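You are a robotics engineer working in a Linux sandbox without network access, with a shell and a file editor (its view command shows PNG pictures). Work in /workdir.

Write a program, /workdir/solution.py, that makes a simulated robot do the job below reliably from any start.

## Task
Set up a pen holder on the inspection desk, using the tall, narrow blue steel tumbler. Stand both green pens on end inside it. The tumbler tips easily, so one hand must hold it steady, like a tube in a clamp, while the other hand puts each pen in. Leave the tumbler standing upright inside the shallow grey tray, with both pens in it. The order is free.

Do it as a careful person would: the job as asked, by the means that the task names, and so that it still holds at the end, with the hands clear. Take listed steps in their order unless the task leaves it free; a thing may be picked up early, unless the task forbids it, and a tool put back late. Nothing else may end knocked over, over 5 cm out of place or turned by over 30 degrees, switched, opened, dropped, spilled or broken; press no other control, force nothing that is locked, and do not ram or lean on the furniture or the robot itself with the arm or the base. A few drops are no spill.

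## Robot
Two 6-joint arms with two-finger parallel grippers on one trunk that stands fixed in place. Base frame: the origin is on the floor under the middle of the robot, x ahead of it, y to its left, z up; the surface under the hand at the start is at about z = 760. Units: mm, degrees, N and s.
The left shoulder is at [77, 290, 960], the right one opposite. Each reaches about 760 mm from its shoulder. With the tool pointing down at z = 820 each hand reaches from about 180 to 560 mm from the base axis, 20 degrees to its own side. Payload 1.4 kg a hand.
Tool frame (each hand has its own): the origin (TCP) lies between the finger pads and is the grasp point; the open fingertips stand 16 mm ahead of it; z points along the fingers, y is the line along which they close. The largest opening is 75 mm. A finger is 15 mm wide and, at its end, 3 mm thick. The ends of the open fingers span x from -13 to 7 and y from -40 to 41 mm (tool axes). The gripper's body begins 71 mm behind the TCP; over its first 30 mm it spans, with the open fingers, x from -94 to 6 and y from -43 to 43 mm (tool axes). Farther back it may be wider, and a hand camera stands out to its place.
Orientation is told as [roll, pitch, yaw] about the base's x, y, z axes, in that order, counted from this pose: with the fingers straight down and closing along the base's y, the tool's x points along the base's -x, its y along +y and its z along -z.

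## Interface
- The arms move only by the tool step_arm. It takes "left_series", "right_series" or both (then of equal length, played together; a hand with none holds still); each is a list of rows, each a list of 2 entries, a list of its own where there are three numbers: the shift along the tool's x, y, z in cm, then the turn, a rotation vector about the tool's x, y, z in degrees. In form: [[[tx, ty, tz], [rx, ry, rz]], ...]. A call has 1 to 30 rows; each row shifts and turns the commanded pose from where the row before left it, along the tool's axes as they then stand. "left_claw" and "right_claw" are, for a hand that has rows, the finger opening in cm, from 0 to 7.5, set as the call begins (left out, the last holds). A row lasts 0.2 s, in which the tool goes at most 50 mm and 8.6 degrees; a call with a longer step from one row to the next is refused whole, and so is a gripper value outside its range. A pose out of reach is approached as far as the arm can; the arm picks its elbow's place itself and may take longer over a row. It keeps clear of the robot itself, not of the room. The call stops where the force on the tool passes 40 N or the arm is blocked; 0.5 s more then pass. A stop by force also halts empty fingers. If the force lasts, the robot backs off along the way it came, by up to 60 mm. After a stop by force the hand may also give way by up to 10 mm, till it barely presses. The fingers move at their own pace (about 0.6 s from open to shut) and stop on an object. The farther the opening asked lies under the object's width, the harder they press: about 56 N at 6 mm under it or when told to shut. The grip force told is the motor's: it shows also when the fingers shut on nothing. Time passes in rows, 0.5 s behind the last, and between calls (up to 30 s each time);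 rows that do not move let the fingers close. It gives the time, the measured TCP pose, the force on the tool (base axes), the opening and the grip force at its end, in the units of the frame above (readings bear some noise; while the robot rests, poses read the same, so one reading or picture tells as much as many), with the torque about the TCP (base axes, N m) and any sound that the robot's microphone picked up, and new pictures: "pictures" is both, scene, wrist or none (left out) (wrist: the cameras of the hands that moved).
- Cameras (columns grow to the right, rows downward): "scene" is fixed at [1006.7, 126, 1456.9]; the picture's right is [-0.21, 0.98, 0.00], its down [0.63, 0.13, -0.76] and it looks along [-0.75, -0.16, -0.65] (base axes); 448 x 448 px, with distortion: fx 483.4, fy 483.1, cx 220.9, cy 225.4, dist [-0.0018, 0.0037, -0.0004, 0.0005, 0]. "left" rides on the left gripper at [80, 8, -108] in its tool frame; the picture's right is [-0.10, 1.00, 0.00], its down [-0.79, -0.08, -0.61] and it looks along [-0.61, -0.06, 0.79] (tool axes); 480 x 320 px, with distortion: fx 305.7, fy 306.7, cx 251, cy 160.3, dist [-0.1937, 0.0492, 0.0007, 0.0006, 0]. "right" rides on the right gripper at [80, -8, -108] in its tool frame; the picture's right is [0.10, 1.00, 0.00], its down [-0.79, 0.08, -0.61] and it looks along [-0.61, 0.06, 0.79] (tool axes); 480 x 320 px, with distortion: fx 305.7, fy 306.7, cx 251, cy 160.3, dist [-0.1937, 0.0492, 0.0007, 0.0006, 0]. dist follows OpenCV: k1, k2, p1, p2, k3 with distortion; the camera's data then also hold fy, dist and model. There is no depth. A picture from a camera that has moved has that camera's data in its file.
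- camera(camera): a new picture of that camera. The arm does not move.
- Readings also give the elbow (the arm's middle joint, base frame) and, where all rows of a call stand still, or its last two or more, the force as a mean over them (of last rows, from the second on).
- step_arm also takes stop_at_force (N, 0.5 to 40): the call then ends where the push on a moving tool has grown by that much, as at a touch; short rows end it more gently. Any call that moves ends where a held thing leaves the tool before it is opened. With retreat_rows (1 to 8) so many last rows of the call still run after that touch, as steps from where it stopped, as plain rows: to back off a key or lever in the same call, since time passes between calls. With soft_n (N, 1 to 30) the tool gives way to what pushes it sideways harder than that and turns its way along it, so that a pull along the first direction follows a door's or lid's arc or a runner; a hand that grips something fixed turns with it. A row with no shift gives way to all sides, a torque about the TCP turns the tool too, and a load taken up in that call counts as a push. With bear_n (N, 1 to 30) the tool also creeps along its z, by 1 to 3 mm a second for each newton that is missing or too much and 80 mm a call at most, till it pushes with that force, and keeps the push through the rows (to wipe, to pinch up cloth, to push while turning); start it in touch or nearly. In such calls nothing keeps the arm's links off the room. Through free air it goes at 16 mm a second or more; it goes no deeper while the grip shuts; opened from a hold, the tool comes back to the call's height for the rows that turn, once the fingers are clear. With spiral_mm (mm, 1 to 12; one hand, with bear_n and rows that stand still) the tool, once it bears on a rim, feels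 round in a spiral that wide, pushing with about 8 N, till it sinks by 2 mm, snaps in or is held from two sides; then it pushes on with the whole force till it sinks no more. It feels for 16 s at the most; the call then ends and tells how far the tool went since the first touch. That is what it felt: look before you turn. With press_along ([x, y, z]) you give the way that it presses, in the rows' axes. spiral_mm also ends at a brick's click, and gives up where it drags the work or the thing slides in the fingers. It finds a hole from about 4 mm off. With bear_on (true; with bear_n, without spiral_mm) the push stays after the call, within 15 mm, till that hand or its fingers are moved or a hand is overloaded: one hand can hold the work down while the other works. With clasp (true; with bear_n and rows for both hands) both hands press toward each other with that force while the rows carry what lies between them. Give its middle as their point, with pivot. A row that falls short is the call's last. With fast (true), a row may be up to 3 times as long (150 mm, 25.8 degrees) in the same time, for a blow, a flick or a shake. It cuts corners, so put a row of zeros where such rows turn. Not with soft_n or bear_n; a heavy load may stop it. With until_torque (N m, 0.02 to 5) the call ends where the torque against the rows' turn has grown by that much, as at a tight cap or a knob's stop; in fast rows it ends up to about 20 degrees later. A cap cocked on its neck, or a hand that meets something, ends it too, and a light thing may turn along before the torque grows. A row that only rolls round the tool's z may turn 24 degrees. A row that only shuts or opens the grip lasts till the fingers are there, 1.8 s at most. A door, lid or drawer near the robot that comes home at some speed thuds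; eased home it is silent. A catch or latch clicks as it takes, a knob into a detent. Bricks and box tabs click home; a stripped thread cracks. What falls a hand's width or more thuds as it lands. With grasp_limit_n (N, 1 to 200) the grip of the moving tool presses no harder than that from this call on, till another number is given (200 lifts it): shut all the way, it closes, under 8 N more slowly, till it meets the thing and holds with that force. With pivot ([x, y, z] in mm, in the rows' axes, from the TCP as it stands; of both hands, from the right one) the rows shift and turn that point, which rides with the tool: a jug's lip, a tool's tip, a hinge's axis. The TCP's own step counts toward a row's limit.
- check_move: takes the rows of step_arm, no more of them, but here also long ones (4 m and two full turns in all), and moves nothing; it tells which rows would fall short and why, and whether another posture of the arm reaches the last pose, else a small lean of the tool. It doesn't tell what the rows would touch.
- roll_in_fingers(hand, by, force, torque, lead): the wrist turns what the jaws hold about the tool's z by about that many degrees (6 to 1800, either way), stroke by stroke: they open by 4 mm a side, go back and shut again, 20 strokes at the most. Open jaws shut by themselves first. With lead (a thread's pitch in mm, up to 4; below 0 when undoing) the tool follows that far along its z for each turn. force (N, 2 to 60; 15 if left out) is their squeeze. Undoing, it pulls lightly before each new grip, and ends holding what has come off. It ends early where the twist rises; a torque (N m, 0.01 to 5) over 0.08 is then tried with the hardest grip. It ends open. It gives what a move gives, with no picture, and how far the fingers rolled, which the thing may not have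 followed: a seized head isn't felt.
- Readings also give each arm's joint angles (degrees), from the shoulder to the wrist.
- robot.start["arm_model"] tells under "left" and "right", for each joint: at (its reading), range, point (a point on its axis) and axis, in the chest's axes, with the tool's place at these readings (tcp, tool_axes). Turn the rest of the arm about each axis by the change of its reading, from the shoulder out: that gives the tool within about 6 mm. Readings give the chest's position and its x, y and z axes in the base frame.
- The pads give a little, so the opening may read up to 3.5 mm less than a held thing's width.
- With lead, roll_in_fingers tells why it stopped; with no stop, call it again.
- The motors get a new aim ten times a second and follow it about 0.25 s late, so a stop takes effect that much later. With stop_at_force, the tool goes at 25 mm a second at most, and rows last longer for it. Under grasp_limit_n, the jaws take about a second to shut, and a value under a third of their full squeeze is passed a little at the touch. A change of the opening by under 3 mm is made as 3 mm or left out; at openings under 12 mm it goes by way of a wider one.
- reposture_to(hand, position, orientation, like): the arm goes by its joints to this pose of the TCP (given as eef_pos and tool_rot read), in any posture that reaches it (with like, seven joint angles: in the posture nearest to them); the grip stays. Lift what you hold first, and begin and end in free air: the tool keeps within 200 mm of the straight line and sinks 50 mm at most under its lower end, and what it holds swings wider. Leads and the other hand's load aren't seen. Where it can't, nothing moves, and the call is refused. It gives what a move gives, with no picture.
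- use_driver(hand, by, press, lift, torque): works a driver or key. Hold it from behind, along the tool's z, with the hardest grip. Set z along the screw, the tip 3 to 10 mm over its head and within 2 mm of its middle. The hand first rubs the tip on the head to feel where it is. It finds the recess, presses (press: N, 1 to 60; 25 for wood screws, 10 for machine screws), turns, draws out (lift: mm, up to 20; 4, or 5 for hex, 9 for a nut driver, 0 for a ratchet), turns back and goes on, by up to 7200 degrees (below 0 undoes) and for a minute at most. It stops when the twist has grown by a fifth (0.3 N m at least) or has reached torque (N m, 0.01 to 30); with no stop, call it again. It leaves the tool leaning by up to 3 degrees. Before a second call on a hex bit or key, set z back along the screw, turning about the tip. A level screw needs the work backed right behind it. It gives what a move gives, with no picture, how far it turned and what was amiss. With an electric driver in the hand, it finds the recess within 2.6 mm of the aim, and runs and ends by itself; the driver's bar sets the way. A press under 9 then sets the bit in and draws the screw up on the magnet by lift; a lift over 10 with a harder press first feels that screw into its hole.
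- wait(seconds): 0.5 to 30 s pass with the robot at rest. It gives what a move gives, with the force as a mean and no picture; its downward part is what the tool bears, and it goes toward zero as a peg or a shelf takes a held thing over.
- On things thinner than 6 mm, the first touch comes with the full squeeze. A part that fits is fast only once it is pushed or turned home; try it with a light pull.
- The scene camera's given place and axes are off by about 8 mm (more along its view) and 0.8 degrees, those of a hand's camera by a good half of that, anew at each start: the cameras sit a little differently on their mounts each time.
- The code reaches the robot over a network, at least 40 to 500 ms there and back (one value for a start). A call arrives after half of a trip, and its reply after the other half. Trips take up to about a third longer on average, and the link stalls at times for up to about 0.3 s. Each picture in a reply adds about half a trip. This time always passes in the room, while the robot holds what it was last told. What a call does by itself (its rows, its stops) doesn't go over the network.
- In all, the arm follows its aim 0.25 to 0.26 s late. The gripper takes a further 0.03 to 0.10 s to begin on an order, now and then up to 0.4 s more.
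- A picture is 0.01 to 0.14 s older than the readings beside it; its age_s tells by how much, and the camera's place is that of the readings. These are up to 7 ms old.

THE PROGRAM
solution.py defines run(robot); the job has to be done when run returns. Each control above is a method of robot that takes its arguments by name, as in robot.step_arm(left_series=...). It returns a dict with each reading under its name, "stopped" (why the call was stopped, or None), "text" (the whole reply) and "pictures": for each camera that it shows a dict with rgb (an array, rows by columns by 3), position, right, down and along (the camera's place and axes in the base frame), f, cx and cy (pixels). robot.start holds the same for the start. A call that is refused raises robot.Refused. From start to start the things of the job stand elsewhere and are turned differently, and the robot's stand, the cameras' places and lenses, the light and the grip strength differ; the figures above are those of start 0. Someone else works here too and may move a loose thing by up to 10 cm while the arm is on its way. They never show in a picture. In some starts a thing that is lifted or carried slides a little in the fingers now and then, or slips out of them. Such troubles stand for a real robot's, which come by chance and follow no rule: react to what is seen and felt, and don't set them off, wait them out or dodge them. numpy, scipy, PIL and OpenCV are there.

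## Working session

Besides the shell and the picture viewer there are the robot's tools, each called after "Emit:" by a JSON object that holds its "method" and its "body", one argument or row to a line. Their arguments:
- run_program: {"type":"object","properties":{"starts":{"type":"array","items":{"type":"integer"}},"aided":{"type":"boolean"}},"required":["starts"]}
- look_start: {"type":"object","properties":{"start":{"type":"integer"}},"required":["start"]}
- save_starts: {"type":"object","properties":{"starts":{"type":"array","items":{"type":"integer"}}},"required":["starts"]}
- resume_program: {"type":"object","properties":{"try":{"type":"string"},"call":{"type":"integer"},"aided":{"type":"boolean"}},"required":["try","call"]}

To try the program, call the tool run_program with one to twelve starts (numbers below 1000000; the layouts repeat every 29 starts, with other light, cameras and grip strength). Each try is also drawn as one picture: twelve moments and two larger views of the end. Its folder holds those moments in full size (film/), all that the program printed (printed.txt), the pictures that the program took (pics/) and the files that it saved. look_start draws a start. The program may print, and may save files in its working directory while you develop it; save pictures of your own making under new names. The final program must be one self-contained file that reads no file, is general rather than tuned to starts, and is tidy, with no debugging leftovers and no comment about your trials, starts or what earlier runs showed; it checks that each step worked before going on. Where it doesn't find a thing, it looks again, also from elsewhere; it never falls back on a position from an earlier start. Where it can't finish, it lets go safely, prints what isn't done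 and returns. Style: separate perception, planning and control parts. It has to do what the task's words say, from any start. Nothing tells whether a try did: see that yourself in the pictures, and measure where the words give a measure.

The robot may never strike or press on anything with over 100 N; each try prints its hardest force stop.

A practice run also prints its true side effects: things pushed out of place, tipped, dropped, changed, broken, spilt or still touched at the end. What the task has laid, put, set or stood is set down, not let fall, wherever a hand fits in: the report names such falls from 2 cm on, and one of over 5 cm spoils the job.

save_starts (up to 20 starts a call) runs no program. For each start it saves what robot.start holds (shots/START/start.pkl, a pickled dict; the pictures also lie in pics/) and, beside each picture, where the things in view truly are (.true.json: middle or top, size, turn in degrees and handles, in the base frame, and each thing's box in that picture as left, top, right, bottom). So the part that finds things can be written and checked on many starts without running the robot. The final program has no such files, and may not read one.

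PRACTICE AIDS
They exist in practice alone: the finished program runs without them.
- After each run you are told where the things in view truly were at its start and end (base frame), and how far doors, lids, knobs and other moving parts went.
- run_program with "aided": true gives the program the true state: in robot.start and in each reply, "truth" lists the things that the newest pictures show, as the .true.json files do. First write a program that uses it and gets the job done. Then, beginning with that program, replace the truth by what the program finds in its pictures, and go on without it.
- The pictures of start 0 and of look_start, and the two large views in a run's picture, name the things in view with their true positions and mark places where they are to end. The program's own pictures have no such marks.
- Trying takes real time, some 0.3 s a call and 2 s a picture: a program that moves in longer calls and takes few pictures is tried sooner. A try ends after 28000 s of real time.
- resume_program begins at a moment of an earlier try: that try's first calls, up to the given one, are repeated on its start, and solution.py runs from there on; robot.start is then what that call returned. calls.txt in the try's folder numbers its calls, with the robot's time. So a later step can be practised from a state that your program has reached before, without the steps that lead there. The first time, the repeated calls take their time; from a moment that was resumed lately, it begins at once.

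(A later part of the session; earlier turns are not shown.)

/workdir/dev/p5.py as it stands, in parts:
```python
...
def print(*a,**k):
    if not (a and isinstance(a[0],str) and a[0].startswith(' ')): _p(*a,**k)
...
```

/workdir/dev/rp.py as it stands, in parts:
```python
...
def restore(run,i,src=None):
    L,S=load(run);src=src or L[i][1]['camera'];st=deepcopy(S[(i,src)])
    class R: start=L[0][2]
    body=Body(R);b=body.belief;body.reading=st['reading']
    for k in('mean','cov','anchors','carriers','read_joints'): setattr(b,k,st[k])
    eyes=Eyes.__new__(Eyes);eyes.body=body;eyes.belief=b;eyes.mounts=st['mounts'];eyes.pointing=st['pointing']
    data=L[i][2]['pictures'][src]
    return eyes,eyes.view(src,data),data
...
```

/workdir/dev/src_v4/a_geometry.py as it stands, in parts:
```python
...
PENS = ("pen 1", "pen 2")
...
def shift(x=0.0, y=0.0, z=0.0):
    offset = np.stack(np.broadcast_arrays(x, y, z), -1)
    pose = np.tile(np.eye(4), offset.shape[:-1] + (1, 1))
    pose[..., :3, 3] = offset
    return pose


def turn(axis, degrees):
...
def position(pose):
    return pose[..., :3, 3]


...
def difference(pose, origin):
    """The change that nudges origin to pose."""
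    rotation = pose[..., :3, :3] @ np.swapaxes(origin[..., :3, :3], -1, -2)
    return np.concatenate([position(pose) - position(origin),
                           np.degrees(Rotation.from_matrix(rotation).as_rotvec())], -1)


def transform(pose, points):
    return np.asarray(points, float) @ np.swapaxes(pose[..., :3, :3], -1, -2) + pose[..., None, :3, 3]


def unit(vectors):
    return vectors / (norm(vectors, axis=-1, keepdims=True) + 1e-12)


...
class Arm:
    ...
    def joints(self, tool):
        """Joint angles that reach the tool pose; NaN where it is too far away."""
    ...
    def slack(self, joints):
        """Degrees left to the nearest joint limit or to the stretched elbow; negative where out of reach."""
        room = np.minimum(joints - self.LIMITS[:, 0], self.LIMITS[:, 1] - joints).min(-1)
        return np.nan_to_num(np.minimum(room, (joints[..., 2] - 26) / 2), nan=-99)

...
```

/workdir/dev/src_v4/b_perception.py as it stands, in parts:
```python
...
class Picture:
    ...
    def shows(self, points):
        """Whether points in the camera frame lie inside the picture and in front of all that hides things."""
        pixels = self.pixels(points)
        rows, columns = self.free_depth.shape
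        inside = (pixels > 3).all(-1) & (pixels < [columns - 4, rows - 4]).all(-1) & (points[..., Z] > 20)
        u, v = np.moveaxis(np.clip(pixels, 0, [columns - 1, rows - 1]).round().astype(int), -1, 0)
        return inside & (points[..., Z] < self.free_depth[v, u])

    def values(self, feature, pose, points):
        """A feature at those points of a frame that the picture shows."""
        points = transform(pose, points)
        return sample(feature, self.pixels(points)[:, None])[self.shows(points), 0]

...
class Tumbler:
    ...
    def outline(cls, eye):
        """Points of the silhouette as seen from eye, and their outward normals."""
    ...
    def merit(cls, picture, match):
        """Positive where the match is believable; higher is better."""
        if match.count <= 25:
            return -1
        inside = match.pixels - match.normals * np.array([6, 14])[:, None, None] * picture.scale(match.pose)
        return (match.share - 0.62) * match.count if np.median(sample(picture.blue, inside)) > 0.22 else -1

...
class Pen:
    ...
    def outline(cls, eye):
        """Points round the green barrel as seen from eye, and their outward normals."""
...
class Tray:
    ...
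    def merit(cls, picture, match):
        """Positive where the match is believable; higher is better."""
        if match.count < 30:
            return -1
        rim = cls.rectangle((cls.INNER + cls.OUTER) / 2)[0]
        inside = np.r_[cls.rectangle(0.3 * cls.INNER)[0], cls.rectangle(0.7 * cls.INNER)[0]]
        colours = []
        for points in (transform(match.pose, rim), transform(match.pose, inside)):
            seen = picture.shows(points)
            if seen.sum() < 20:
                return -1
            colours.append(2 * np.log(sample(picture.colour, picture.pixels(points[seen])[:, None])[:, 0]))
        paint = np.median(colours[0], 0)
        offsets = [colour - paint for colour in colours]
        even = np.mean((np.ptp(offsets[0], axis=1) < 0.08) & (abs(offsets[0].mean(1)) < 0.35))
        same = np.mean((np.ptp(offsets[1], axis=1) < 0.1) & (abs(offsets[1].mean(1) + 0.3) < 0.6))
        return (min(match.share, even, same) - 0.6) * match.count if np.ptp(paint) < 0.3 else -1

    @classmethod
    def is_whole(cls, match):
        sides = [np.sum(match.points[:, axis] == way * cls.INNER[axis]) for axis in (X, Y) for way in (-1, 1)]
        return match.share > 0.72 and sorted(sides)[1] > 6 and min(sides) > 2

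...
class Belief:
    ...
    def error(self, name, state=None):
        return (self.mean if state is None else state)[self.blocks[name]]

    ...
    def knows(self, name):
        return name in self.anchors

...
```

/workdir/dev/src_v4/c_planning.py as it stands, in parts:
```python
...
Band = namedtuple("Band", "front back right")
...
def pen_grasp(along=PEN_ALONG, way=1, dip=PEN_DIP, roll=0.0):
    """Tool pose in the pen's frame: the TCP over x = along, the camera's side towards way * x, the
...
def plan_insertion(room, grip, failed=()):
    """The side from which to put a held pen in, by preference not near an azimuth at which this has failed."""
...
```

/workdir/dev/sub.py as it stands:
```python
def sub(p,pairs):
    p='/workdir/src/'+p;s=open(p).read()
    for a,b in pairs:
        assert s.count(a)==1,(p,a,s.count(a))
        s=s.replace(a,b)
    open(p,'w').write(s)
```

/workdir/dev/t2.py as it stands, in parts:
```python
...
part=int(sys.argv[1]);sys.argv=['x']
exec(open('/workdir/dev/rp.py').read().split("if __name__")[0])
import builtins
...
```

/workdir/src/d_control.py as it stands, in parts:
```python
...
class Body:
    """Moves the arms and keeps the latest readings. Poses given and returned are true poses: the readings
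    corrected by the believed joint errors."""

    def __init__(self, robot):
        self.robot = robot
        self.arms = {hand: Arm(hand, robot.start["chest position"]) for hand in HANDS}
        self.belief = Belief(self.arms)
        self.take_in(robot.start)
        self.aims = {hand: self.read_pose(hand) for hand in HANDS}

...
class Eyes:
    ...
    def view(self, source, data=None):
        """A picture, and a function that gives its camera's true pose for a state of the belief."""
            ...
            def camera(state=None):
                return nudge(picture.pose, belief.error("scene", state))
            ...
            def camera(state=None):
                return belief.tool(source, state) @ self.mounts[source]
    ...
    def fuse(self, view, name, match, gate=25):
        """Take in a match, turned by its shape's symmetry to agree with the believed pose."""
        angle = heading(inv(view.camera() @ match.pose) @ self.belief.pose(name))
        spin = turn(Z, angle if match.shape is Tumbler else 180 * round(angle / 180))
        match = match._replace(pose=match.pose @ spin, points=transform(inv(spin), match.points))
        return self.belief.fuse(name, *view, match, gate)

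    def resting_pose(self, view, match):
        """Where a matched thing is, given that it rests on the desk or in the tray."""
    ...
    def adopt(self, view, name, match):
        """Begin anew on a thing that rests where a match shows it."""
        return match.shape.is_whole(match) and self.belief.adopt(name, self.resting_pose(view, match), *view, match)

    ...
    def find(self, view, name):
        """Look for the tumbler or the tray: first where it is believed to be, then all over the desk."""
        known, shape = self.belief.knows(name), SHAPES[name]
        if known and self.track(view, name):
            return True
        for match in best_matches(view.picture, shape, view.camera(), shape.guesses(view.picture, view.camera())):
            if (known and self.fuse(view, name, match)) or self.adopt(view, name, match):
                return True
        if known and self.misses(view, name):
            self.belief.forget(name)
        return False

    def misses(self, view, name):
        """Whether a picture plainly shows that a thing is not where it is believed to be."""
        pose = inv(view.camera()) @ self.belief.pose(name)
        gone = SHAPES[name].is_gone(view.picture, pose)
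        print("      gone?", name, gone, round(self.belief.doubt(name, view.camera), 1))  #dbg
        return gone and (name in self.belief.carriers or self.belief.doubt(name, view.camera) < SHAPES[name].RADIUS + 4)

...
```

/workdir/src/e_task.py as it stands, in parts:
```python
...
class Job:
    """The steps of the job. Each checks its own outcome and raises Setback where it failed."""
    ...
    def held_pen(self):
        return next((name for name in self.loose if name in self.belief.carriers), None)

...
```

```bash
cd /workdir && cat > dev/t4.py <<'EOF'
exec(open('/workdir/dev/t3.py').read().split("if __name__")[0])
from collections import defaultdict
D=[d for d in D if d['count']>=30]
def ev(name,ok,whole,show=0):
    T=[d for d in D if d['true'] and d['kind']=='t']
    G=[d for d in D if d['kind']=='g'];F=[d for d in G if not d['true']]
    views=defaultdict(list)
    for d in G:
        if d['true'] and ok(d['f']) and whole(d['f']): views[d['tag'][0]].append(d['tag'])
    runs={d['tag'][0] for d in D}
    FW=[d for d in F if ok(d['f']) and whole(d['f'])]
    print(name,'track',sum(ok(d['f']) for d in T),'/',len(T),'adoptable views',len({t for v in views.values() for t in v}),'runs w/o',sorted(runs-set(views)),'false ok far',sum(ok(d['f']) and d['err']>60 for d in F),'near',sum(ok(d['f']) and d['err']<=60 for d in F),'false whole',len(FW))
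    for d in FW[:show]: print('   ',d['tag'],d['p'][:2],round(d['err']),{k:round(float(v),2) for k,v in d['f'].items() if k not in('level','rimhue','inhue','scale','dz')})
ev('old',lambda f:min(f['share'],f['even'])>.6 and f['inhue']>.6 and -.9<f['inlev']<.3 and f['ptp']<.3,lambda f:f['share']>.72 and f['side1']>6 and f['side0']>2)
ok=lambda f:min(f['share'],f['even'],f['inhue2'])>.75 and f['ptp']<.2 and f['dip']>.4
ev('a',ok,lambda f:f['share']>.72 and f['side1']>6 and f['side0']>2,6)
ev('b',ok,lambda f:f['share']>.85 and f['side1']>6 and f['side0']>2,6)
ok=lambda f:min(f['share'],f['even'],f['inhue2'])>.8 and f['ptp']<.2 and f['dip']>.4
ev('c',ok,lambda f:f['share']>.85 and f['side1']>6 and f['side0']>2,6)
ok=lambda f:f['share']>.7 and min(f['even'],f['inhue2'])>.85 and f['ptp']<.2 and f['dip']>.4
ev('d',ok,lambda f:f['share']>.85 and f['side1']>6 and f['side0']>2,6)
ok=lambda f:f['share']>.7 and f['even']>.85 and f['ptp']<.2 and f['dip']>.4
ev('e',ok,lambda f:f['share']>.85 and f['side1']>6 and f['side0']>2,6)
ok=lambda f:f['share']>.7 and f['even']>.85 and f['ptp']<.2 and f['dip']>.4 and f['step']>.22 and f['inhue2']>.5
ev('f',ok,lambda f:f['share']>.85 and f['side1']>6 and f['side0']>2,6)
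EOF
python3 dev/t4.py | cut -c1-300
```

```text
old track 721 / 808 adoptable views 600 runs w/o ['s21'] false ok far 153 near 245 false whole 56
a track 749 / 808 adoptable views 633 runs w/o [] false ok far 5 near 15 false whole 3
    ('015_start2', 18, 'scene') [445.11 192.79] 45 {'share': 0.8, 'count': 51.0, 'ptp': 0.02, 'even': 0.83, 'inhue2': 0.95, 'inlev': -0.6, 'step': 0.59, 'step20': 0.07, 'dip': 0.87, 'lean': 12.08, 'side0': 10.0, 'side1': 11.0}
    ('015_start11', 57, 'scene') [419.25 501.05] 178 {'share': 0.77, 'count': 44.0, 'ptp': 0.04, 'even': 0.8, 'inhue2': 1.0, 'inlev': -0.19, 'step': 0.23, 'step20': -0.05, 'dip': 0.52, 'lean': 7.02, 'side0': 6.0, 'side1': 9.0}
    ('015_start11', 62, 'scene') [414.42 515.15] 193 {'share': 0.8, 'count': 44.0, 'ptp': 0.02, 'even': 0.76, 'inhue2': 0.91, 'inlev': -0.28, 'step': 0.44, 'step20': 0.21, 'dip': 0.51, 'lean': 5.92, 'side0': 5.0, 'side1': 11.0}
b track 749 / 808 adoptable views 580 runs w/o ['s15'] false ok far 5 near 15 false whole 0
c track 716 / 808 adoptable views 577 runs w/o ['s15'] false ok far 2 near 7 false whole 0
d track 747 / 808 adoptable views 572 runs w/o ['s15'] false ok far 2 near 29 false whole 0
e track 768 / 808 adoptable views 588 runs w/o ['s15'] false ok far 142 near 29 false whole 111
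    ('012_start1', 3, 'left') [555.46 113.34] 317 {'share': 0.88, 'count': 50.0, 'ptp': 0.17, 'even': 0.95, 'inhue2': 0.45, 'inlev': -0.09, 'step': 0.31, 'step20': 0.19, 'dip': 0.62, 'lean': 4.32, 'side0': 7.0, 'side1': 12.0}
    ('012_start1', 148, 'left') [558.55 113.67] 319 {'share': 0.87, 'count': 55.0, 'ptp': 0.16, 'even': 0.95, 'inhue2': 0.45, 'inlev': 0.01, 'step': 0.22, 'step20': 0.15, 'dip': 0.61, 'lean': 5.2, 'side0': 12.0, 'side1': 14.0}
    ('012_start13', 3, 'left') [708.12 -31.73] 332 {'share': 0.95, 'count': 61.0, 'ptp': 0.15, 'even': 1.0, 'inhue2': 0.43, 'inlev': 0.08, 'step': 0.32, 'step20': 0.14, 'dip': 0.57, 'lean': 3.37, 'side0': 15.0, 'side1': 15.0}
    ('013_start22', 3, 'left') [663.35  59.58] 266 {'share': 0.89, 'count': 57.0, 'ptp': 0.19, 'even': 1.0, 'inhue2': 0.44, 'inlev': 0.12, 'step': 0.45, 'step20': 0.28, 'dip': 0.61, 'lean': 3.99, 'side0': 13.0, 'side1': 13.0}
    ('014_start10', 35, 'scene') [607.12  -6.82] 380 {'share': 0.95, 'count': 61.0, 'ptp': 0.17, 'even': 0.88, 'inhue2': 0.55, 'inlev': -0.02, 'step': 0.25, 'step20': 0.04, 'dip': 0.97, 'lean': 3.25, 'side0': 14.0, 'side1': 15.0}
    ('014_start10', 59, 'scene') [608.    -7.95] 381 {'share': 0.88, 'count': 56.0, 'ptp': 0.18, 'even': 0.91, 'inhue2': 0.55, 'inlev': -0.03, 'step': 0.23, 'step20': 0.04, 'dip': 0.97, 'lean': 4.31, 'side0': 12.0, 'side1': 14.0}
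f track 765 / 808 adoptable views 588 runs w/o ['s15'] false ok far 20 near 29 false whole 14
    ('014_start10', 35, 'scene') [607.12  -6.82] 380 {'share': 0.95, 'count': 61.0, 'ptp': 0.17, 'even': 0.88, 'inhue2': 0.55, 'inlev': -0.02, 'step': 0.25, 'step20': 0.04, 'dip': 0.97, 'lean': 3.25, 'side0': 14.0, 'side1': 15.0}
    ('014_start10', 59, 'scene') [608.    -7.95] 381 {'share': 0.88, 'count': 56.0, 'ptp': 0.18, 'even': 0.91, 'inhue2': 0.55, 'inlev': -0.03, 'step': 0.23, 'step20': 0.04, 'dip': 0.97, 'lean': 4.31, 'side0': 12.0, 'side1': 14.0}
    ('014_start10', 95, 'scene') [608.06  -5.7 ] 380 {'share': 0.95, 'count': 61.0, 'ptp': 0.17, 'even': 0.86, 'inhue2': 0.55, 'inlev': -0.02, 'step': 0.26, 'step20': 0.02, 'dip': 0.97, 'lean': 3.35, 'side0': 14.0, 'side1': 15.0}
    ('016_start15', 0, 'scene') [715.94  91.35] 271 {'share': 0.95, 'count': 61.0, 'ptp': 0.16, 'even': 0.86, 'inhue2': 0.56, 'inlev': -0.01, 'step': 0.37, 'step20': 0.02, 'dip': 0.91, 'lean': 3.55, 'side0': 14.0, 'side1': 15.0}
    ('016_start15', 136, 'scene') [713.98  90.5 ] 271 {'share': 0.97, 'count': 62.0, 'ptp': 0.15, 'even': 0.86, 'inhue2': 0.56, 'inlev': -0.0, 'step': 0.32, 'step20': 0.01, 'dip': 0.92, 'lean': 3.54, 'side0': 14.0, 'side1': 16.0}
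    ('016_start15', 157, 'scene') [713.77  90.23] 271 {'share': 0.97, 'count': 62.0, 'ptp': 0.15, 'even': 0.86, 'inhue2': 0.56, 'inlev': -0.0, 'step': 0.24, 'step20': 0.01, 'dip': 0.92, 'lean': 3.43, 'side0': 14.0, 'side1': 16.0}
```

```bash
cd /workdir && python3 - <<'EOF'
exec(open('/workdir/dev/sub.py').read())
sub('b_perception.py',[('''        """Positive where the match is believable; higher is better."""
        if match.count < 30:
            return -1
        rim =''','''        """Positive where the match is believable: seen from above, with an evenly grey rim and the same hue
        inside. Higher is better."""
        if match.count < 30 or unit(position(inv(match.pose)))[Z] < 0.4:
            return -1
        rim ='''),
('''        same = np.mean((np.ptp(offsets[1], axis=1) < 0.1) & (abs(offsets[1].mean(1) + 0.3) < 0.6))
        return (min(match.share, even, same) - 0.6) * match.count if np.ptp(paint) < 0.3 else -1
''','''        same = np.mean(np.ptp(offsets[1], axis=1) < 0.16)
        return (min(match.share + 0.1, even, same) - 0.82) * match.count if np.ptp(paint) < 0.22 else -1
'''),
('''        return match.share > 0.72 and sorted(sides)[1] > 6 and min(sides) > 2''','''        return match.share > 0.86 and sorted(sides)[1] > 6 and min(sides) > 2''')])
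sub('d_control.py',[('''            if (known and self.fuse(view, name, match)) or self.adopt(view, name, match):
                return True
''','''            if known and self.fuse(view, name, match):
                return True
            if (not known or self.may_replace(view, name, match)) and self.adopt(view, name, match):
                return True
'''),
('''    def misses(self, view, name):''','''    def may_replace(self, view, name, match):
        """Whether a match can be the thing after all: it is near the believed place, or that place is in view."""
        believed = self.belief.pose(name)
        pose = inv(view.camera()) @ believed
        shown = view.picture.shows(transform(pose, match.shape.outline(position(inv(pose)))[0]))
        return norm(position(self.resting_pose(view, match)) - position(believed)) < 150 or shown.mean() > 0.7

    def misses(self, view, name):''')])
EOF
cat >> dev/t4.py <<'EOF'
ok=lambda f:min(f['share']+.1,f['even'],f['inhue2'])>.82 and f['ptp']<.22 and f['dip']>.4
ev('final',ok,lambda f:f['share']>.86 and f['side1']>6 and f['side0']>2,6)
EOF
python3 dev/t4.py | tail -1; for x in 17:63 17:169 27:126; do r=${x%:*}; c=${x#*:}; echo == $x; grep -B14 -A1 "#$c " runs/016_start$r/trace.txt | cut -c1-220 | grep -v "fuse\|pointing"; done
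```

```text
final track 745 / 808 adoptable views 562 runs w/o ['s15'] false ok far 2 near 15 false whole 0
== 17:63
      in hand right [ 0.3 -1.4  1.5  0.6 -1.4 -0.8] [ 469.3 -110.6  914.2] [ -4.4  -0.3 -99.9]
    #59 camera scene ('mbler', 500, -19, 850, 119, 0) ('pen', 473, -110, 914, -172, 89) ('pen', 449, -148, 765, 13, 0) (' tray', 447, 196, 780, 7, 0)
      in hand scene [-1.4 -1.4  3.7  0.8 -5.2 -1.1] [ 472.9 -105.9  913.4] [ -1.    6.2 -99.8]
    #60 r n8  t 97.1 [470.8, -120.4, 1093.1] F [-5.0, -0.9, -4.2] w 10.8 37.1 
      settle [25.8 93.2 -6.6 -1.4  1.2 -0.7]
    #61 r n9  t 99.6 [494.7, -27.6, 1085.7] F [-6.9, -1.7, -4.1] w 10.8 36.8 
      settle [ 1.9  0.7  0.7  0.4  0.1 -0.3]
    #62 camera right ('mbler', 500, -19, 850, 119, 0) ('pen', 496, -20, 1031, -89, 89) ('pen', 449, -148, 765, 13, 0) (' tray', 447, 196, 780, 7, 0)
      in hand right [-1.1 -1.4  3.3  0.7 -4.6 -1. ] [ 496.6  -17.2 1031.4] [  -0.4   -1.8 -100. ]
    #63 camera scene ('mbler', 500, -19, 850, 119, 0) ('pen', 496, -20, 1031, -90, 89) ('pen', 449, -148, 765, 13, 0) (' tray', 447, 196, 780, 7, 0)
== 17:169
      in hand right [-0.6 -1.2  0.7  0.2 -0.2 -0.3] [ 474.1 -114.7  915.2] [ -1.2  -2.9 -99.9]
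    #165 camera scene ('mbler', 499, -26, 851, 118, 2) ('pen', 471, -116, 915, 36, 91) (' tray', 447, 196, 780, 7, 0)
      in hand scene [ 0.2 -1.2 -0.   0.3 -3.8 -0.5] [ 473.8 -114.9  914.9] [  1.3   3.  -99.9]
    #166 r n8  t 262.8 [469.2, -123.1, 1093.8] F [-4.9, -0.8, -3.8] w 11.1 37.1 
      settle [25.9 92.  -9.4 -1.   1.3 -0.4]
    #167 r n9  t 265.2 [494.7, -31.7, 1083.0] F [-3.1, -2.1, -2.7] w 11.1 36.4 
      settle [ 1.1  0.6  1.3  0.4  0.3 -0.6]
    #168 camera right ('mbler', 499, -26, 851, 118, 3) ('pen', 495, -22, 1030, -80, 89) (' tray', 447, 196, 780, 7, 0)
      in hand right [-0.6 -1.4  0.5  0.5 -4.7 -0.6] [ 496.8  -21.5 1031.3] [   1.3    0.8 -100. ]
    #169 camera scene ('mbler', 499, -26, 851, 118, 3) ('pen', 495, -22, 1030, -80, 89) (' tray', 447, 196, 780, 7, 0)
== 27:126
      offset 0 [-0.2  0.2  3.7 -0.9 -1.5 -1. ]
    #120 r n7 {'bear_n': 2, 'grasp_limit_n': 22, 'right_claw': 0.0} t 182.5 [440.8, -197.6, 777.3] F [-3.67, -0.61, 5.84] w 9.0 26.8 
    #121 r n2 {'grasp_limit_n': 45.0, 'right_claw': 0.0} t 183.6 [440.9, -197.5, 777.3] F [-3.57, -0.59, 5.88] w 8.8 44.7 
    #122 r n6  t 185.4 [439.3, -196.2, 812.5] F [0.0, -0.9, -2.5] w 8.7 44.4 
    #123 r n30  t 192.1 [437.9, -30.8, 967.3] F [3.3, 1.9, -1.5] w 8.7 43.7 
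    #124 camera right ('mbler', 466, 71, 850, -147, 0) ('pen', 437, -14, 920, 77, 91) (' tray', 412, 296, 780, -74, 0)
      in hand right [ 0.2 -0.5  0.6  0.1 -0.3 -0.1] [437.1 -12.4 920.7] [  -1.9   -1.9 -100. ]
    #125 camera scene ('mbler', 466, 71, 850, -147, 0) ('pen', 437, -14, 920, 77, 91) (' tray', 412, 296, 780, -74, 0)
      in hand scene [  6.   -0.5   8.6  -0.6 -10.5   0.7] [438.8  -5.5 911.4] [  0.6  16.  -98.7]
    #126 r n9  t 195.8 [433.5, -27.6, 1096.8] F [-9.2, -4.1, -7.9] w 8.7 43.7 
      settle [29.8 91.4 -7.  -1.1  0.9 -0.6]
```

```bash
cd /workdir && export OMP_NUM_THREADS=1 && cat > dev/r1.py <<'EOF'
import sys
a=sys.argv[1:];sys.argv=['x']
exec(open('/workdir/dev/rp.py').read().split("if __name__")[0])
for x in a:
    r,i=x.split(':');run=r.replace('_','_start');i=int(i)
    eyes,v,data=restore(run,i);b=eyes.belief
    job=Job.__new__(Job);job.body=eyes.body;job.belief=b;job.loose=[n for n in PENS if b.knows(n)];job.band=Band(np.inf,-np.inf,np.inf)
    room=job.room();n=job.held_pen();arm=room.arms['right']
    print(x,position(room.tumbler),'joint err',b.error('right'))
    for piv in(0,-5,-10,5,10):
        grip=b.anchors[n]@shift(-35)@turn(Y,piv)@shift(35)
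        p=plan_insertion(room,grip)
        print(' pivot',piv,difference(grip,inv(pen_grasp()))[3:],None if p is None else (p.choice,round(p.score,1),room.slack('right',p.joints),p.joints[2],p.joints[-1]))
EOF
python3 dev/r1.py 016_17:58 016_27:124 015_2:151
```

```text
016_17:58 [498.6 -18.  759.2] joint err [-0.7 -1.5  2.3 -3.2 -1.1 -0.8]
 pivot 0 [-0.  0. -0.] ([np.float64(75.0)], np.float64(-14.5), array([34.3, 20.9, 14.1, 21.7, 25.3, 24.1]), array([ 21.8,  28.9,  56.5,  51.9,  47.8, -36.1]), array([ 25.6,  34.7,  76.5,  35.7,  57.5, -39.5]))
 pivot -5 [ 0.  5. -0.] ([np.float64(70.0)], np.float64(-11.2), array([39.1, 28.7, 22. , 28. , 30.8, 29.3]), array([ 21.6,  21.2,  72.3,  35.2,  48.7, -27.9]), array([ 25.1,  30.3,  86.9,  22.7,  57.3, -32.7]))
 pivot -10 [ 0. 10. -0.] ([np.float64(75.0)], np.float64(-9.3), array([30.5, 27.9, 23.7, 29.2, 31.7, 30.5]), array([ 19.6,  21.2,  75.6,  30. ,  40.7, -29.6]), array([ 23.1,  30.4,  89.3,  18.8,  49.9, -36.2]))
 pivot 5 [-0. -5. -0.] None
 pivot 10 [ -0. -10.  -0.] None
016_27:124 [465.4  78.3 759.7] joint err [ 1.  -2.4  3.2 -4.7  0.9 -0.8]
 pivot 0 [-0. -0.  0.] ([np.float64(75.0)], np.float64(-13.0), array([36.8, 24.4, 12.7, 20.3, 23.1, 20.7]), array([ 34.7,  31.2,  54.5,  44.7,  57.2, -24.8]), array([ 37.7,  38.9,  70.6,  32. ,  64.6, -28.3]))
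 pivot -5 [-0.  5.  0.] ([np.float64(70.0)], np.float64(-10.1), array([42.2, 31.1, 20.4, 26.4, 28.6, 26.2]), array([ 35.1,  23.9,  69.9,  29.1,  59.6, -18.2]), array([ 37.6,  34.2,  81.6,  19. ,  65.8, -22.2]))
 pivot -10 [ 0. 10.  0.] ([np.float64(75.0)], np.float64(-8.5), array([40.3, 31.8, 23. , 28.4, 30.4, 28.4]), array([ 33. ,  22.8,  75.1,  21.8,  52. , -19.4]), array([ 35.8,  33.4,  85.9,  12.8,  58.8, -25.1]))
 pivot 5 [-0. -5.  0.] ([np.float64(45.0)], np.float64(-18.3), array([42.3, 30.1, 14.4, 21.9, 24.3, 20.8]), array([42.7, 27.7, 58. , 42.3, 88.2, -1.4]), array([42.9, 37.9, 70.8, 31.4, 88.6, -1.6]))
 pivot 10 [ -0. -10.   0.] None
015_2:151 [535.   35.9 760.1] joint err [-1.7  1.7 -2.4  3.7 -2.1 -0.9]
 pivot 0 [-0. -0.  0.] ([np.float64(45.0)], np.float64(-16.4), array([44.3, 32.9, 16.9, 24.1, 26.1, 22.4]), array([32.9, 30.5, 57.4, 35.7, 79.9, -6.6]), array([33.8, 40.8, 68.4, 26.3, 82.1, -7.9]))
 pivot -5 [0. 5. 0.] ([np.float64(55.0)], np.float64(-12.6), array([44.8, 34. , 20.5, 26.7, 28.7, 25.6]), array([ 29.8,  28.1,  64.6,  27.8,  67.9, -12.5]), array([ 31.6,  38.7,  74.7,  19. ,  72.3, -15.6]))
 pivot -10 [ 0. 10.  0.] ([np.float64(70.0)], np.float64(-10.6), array([40.2, 29.6, 19.5, 25.6, 27.6, 25.1]), array([ 25.4,  31.2,  62.5,  27.1,  49.7, -21.1]), array([ 28.1,  40.5,  73.9,  18.9,  56.9, -27.2]))
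 pivot 5 [-0. -5. -0.] None
 pivot 10 [ -0. -10.  -0.] None
```

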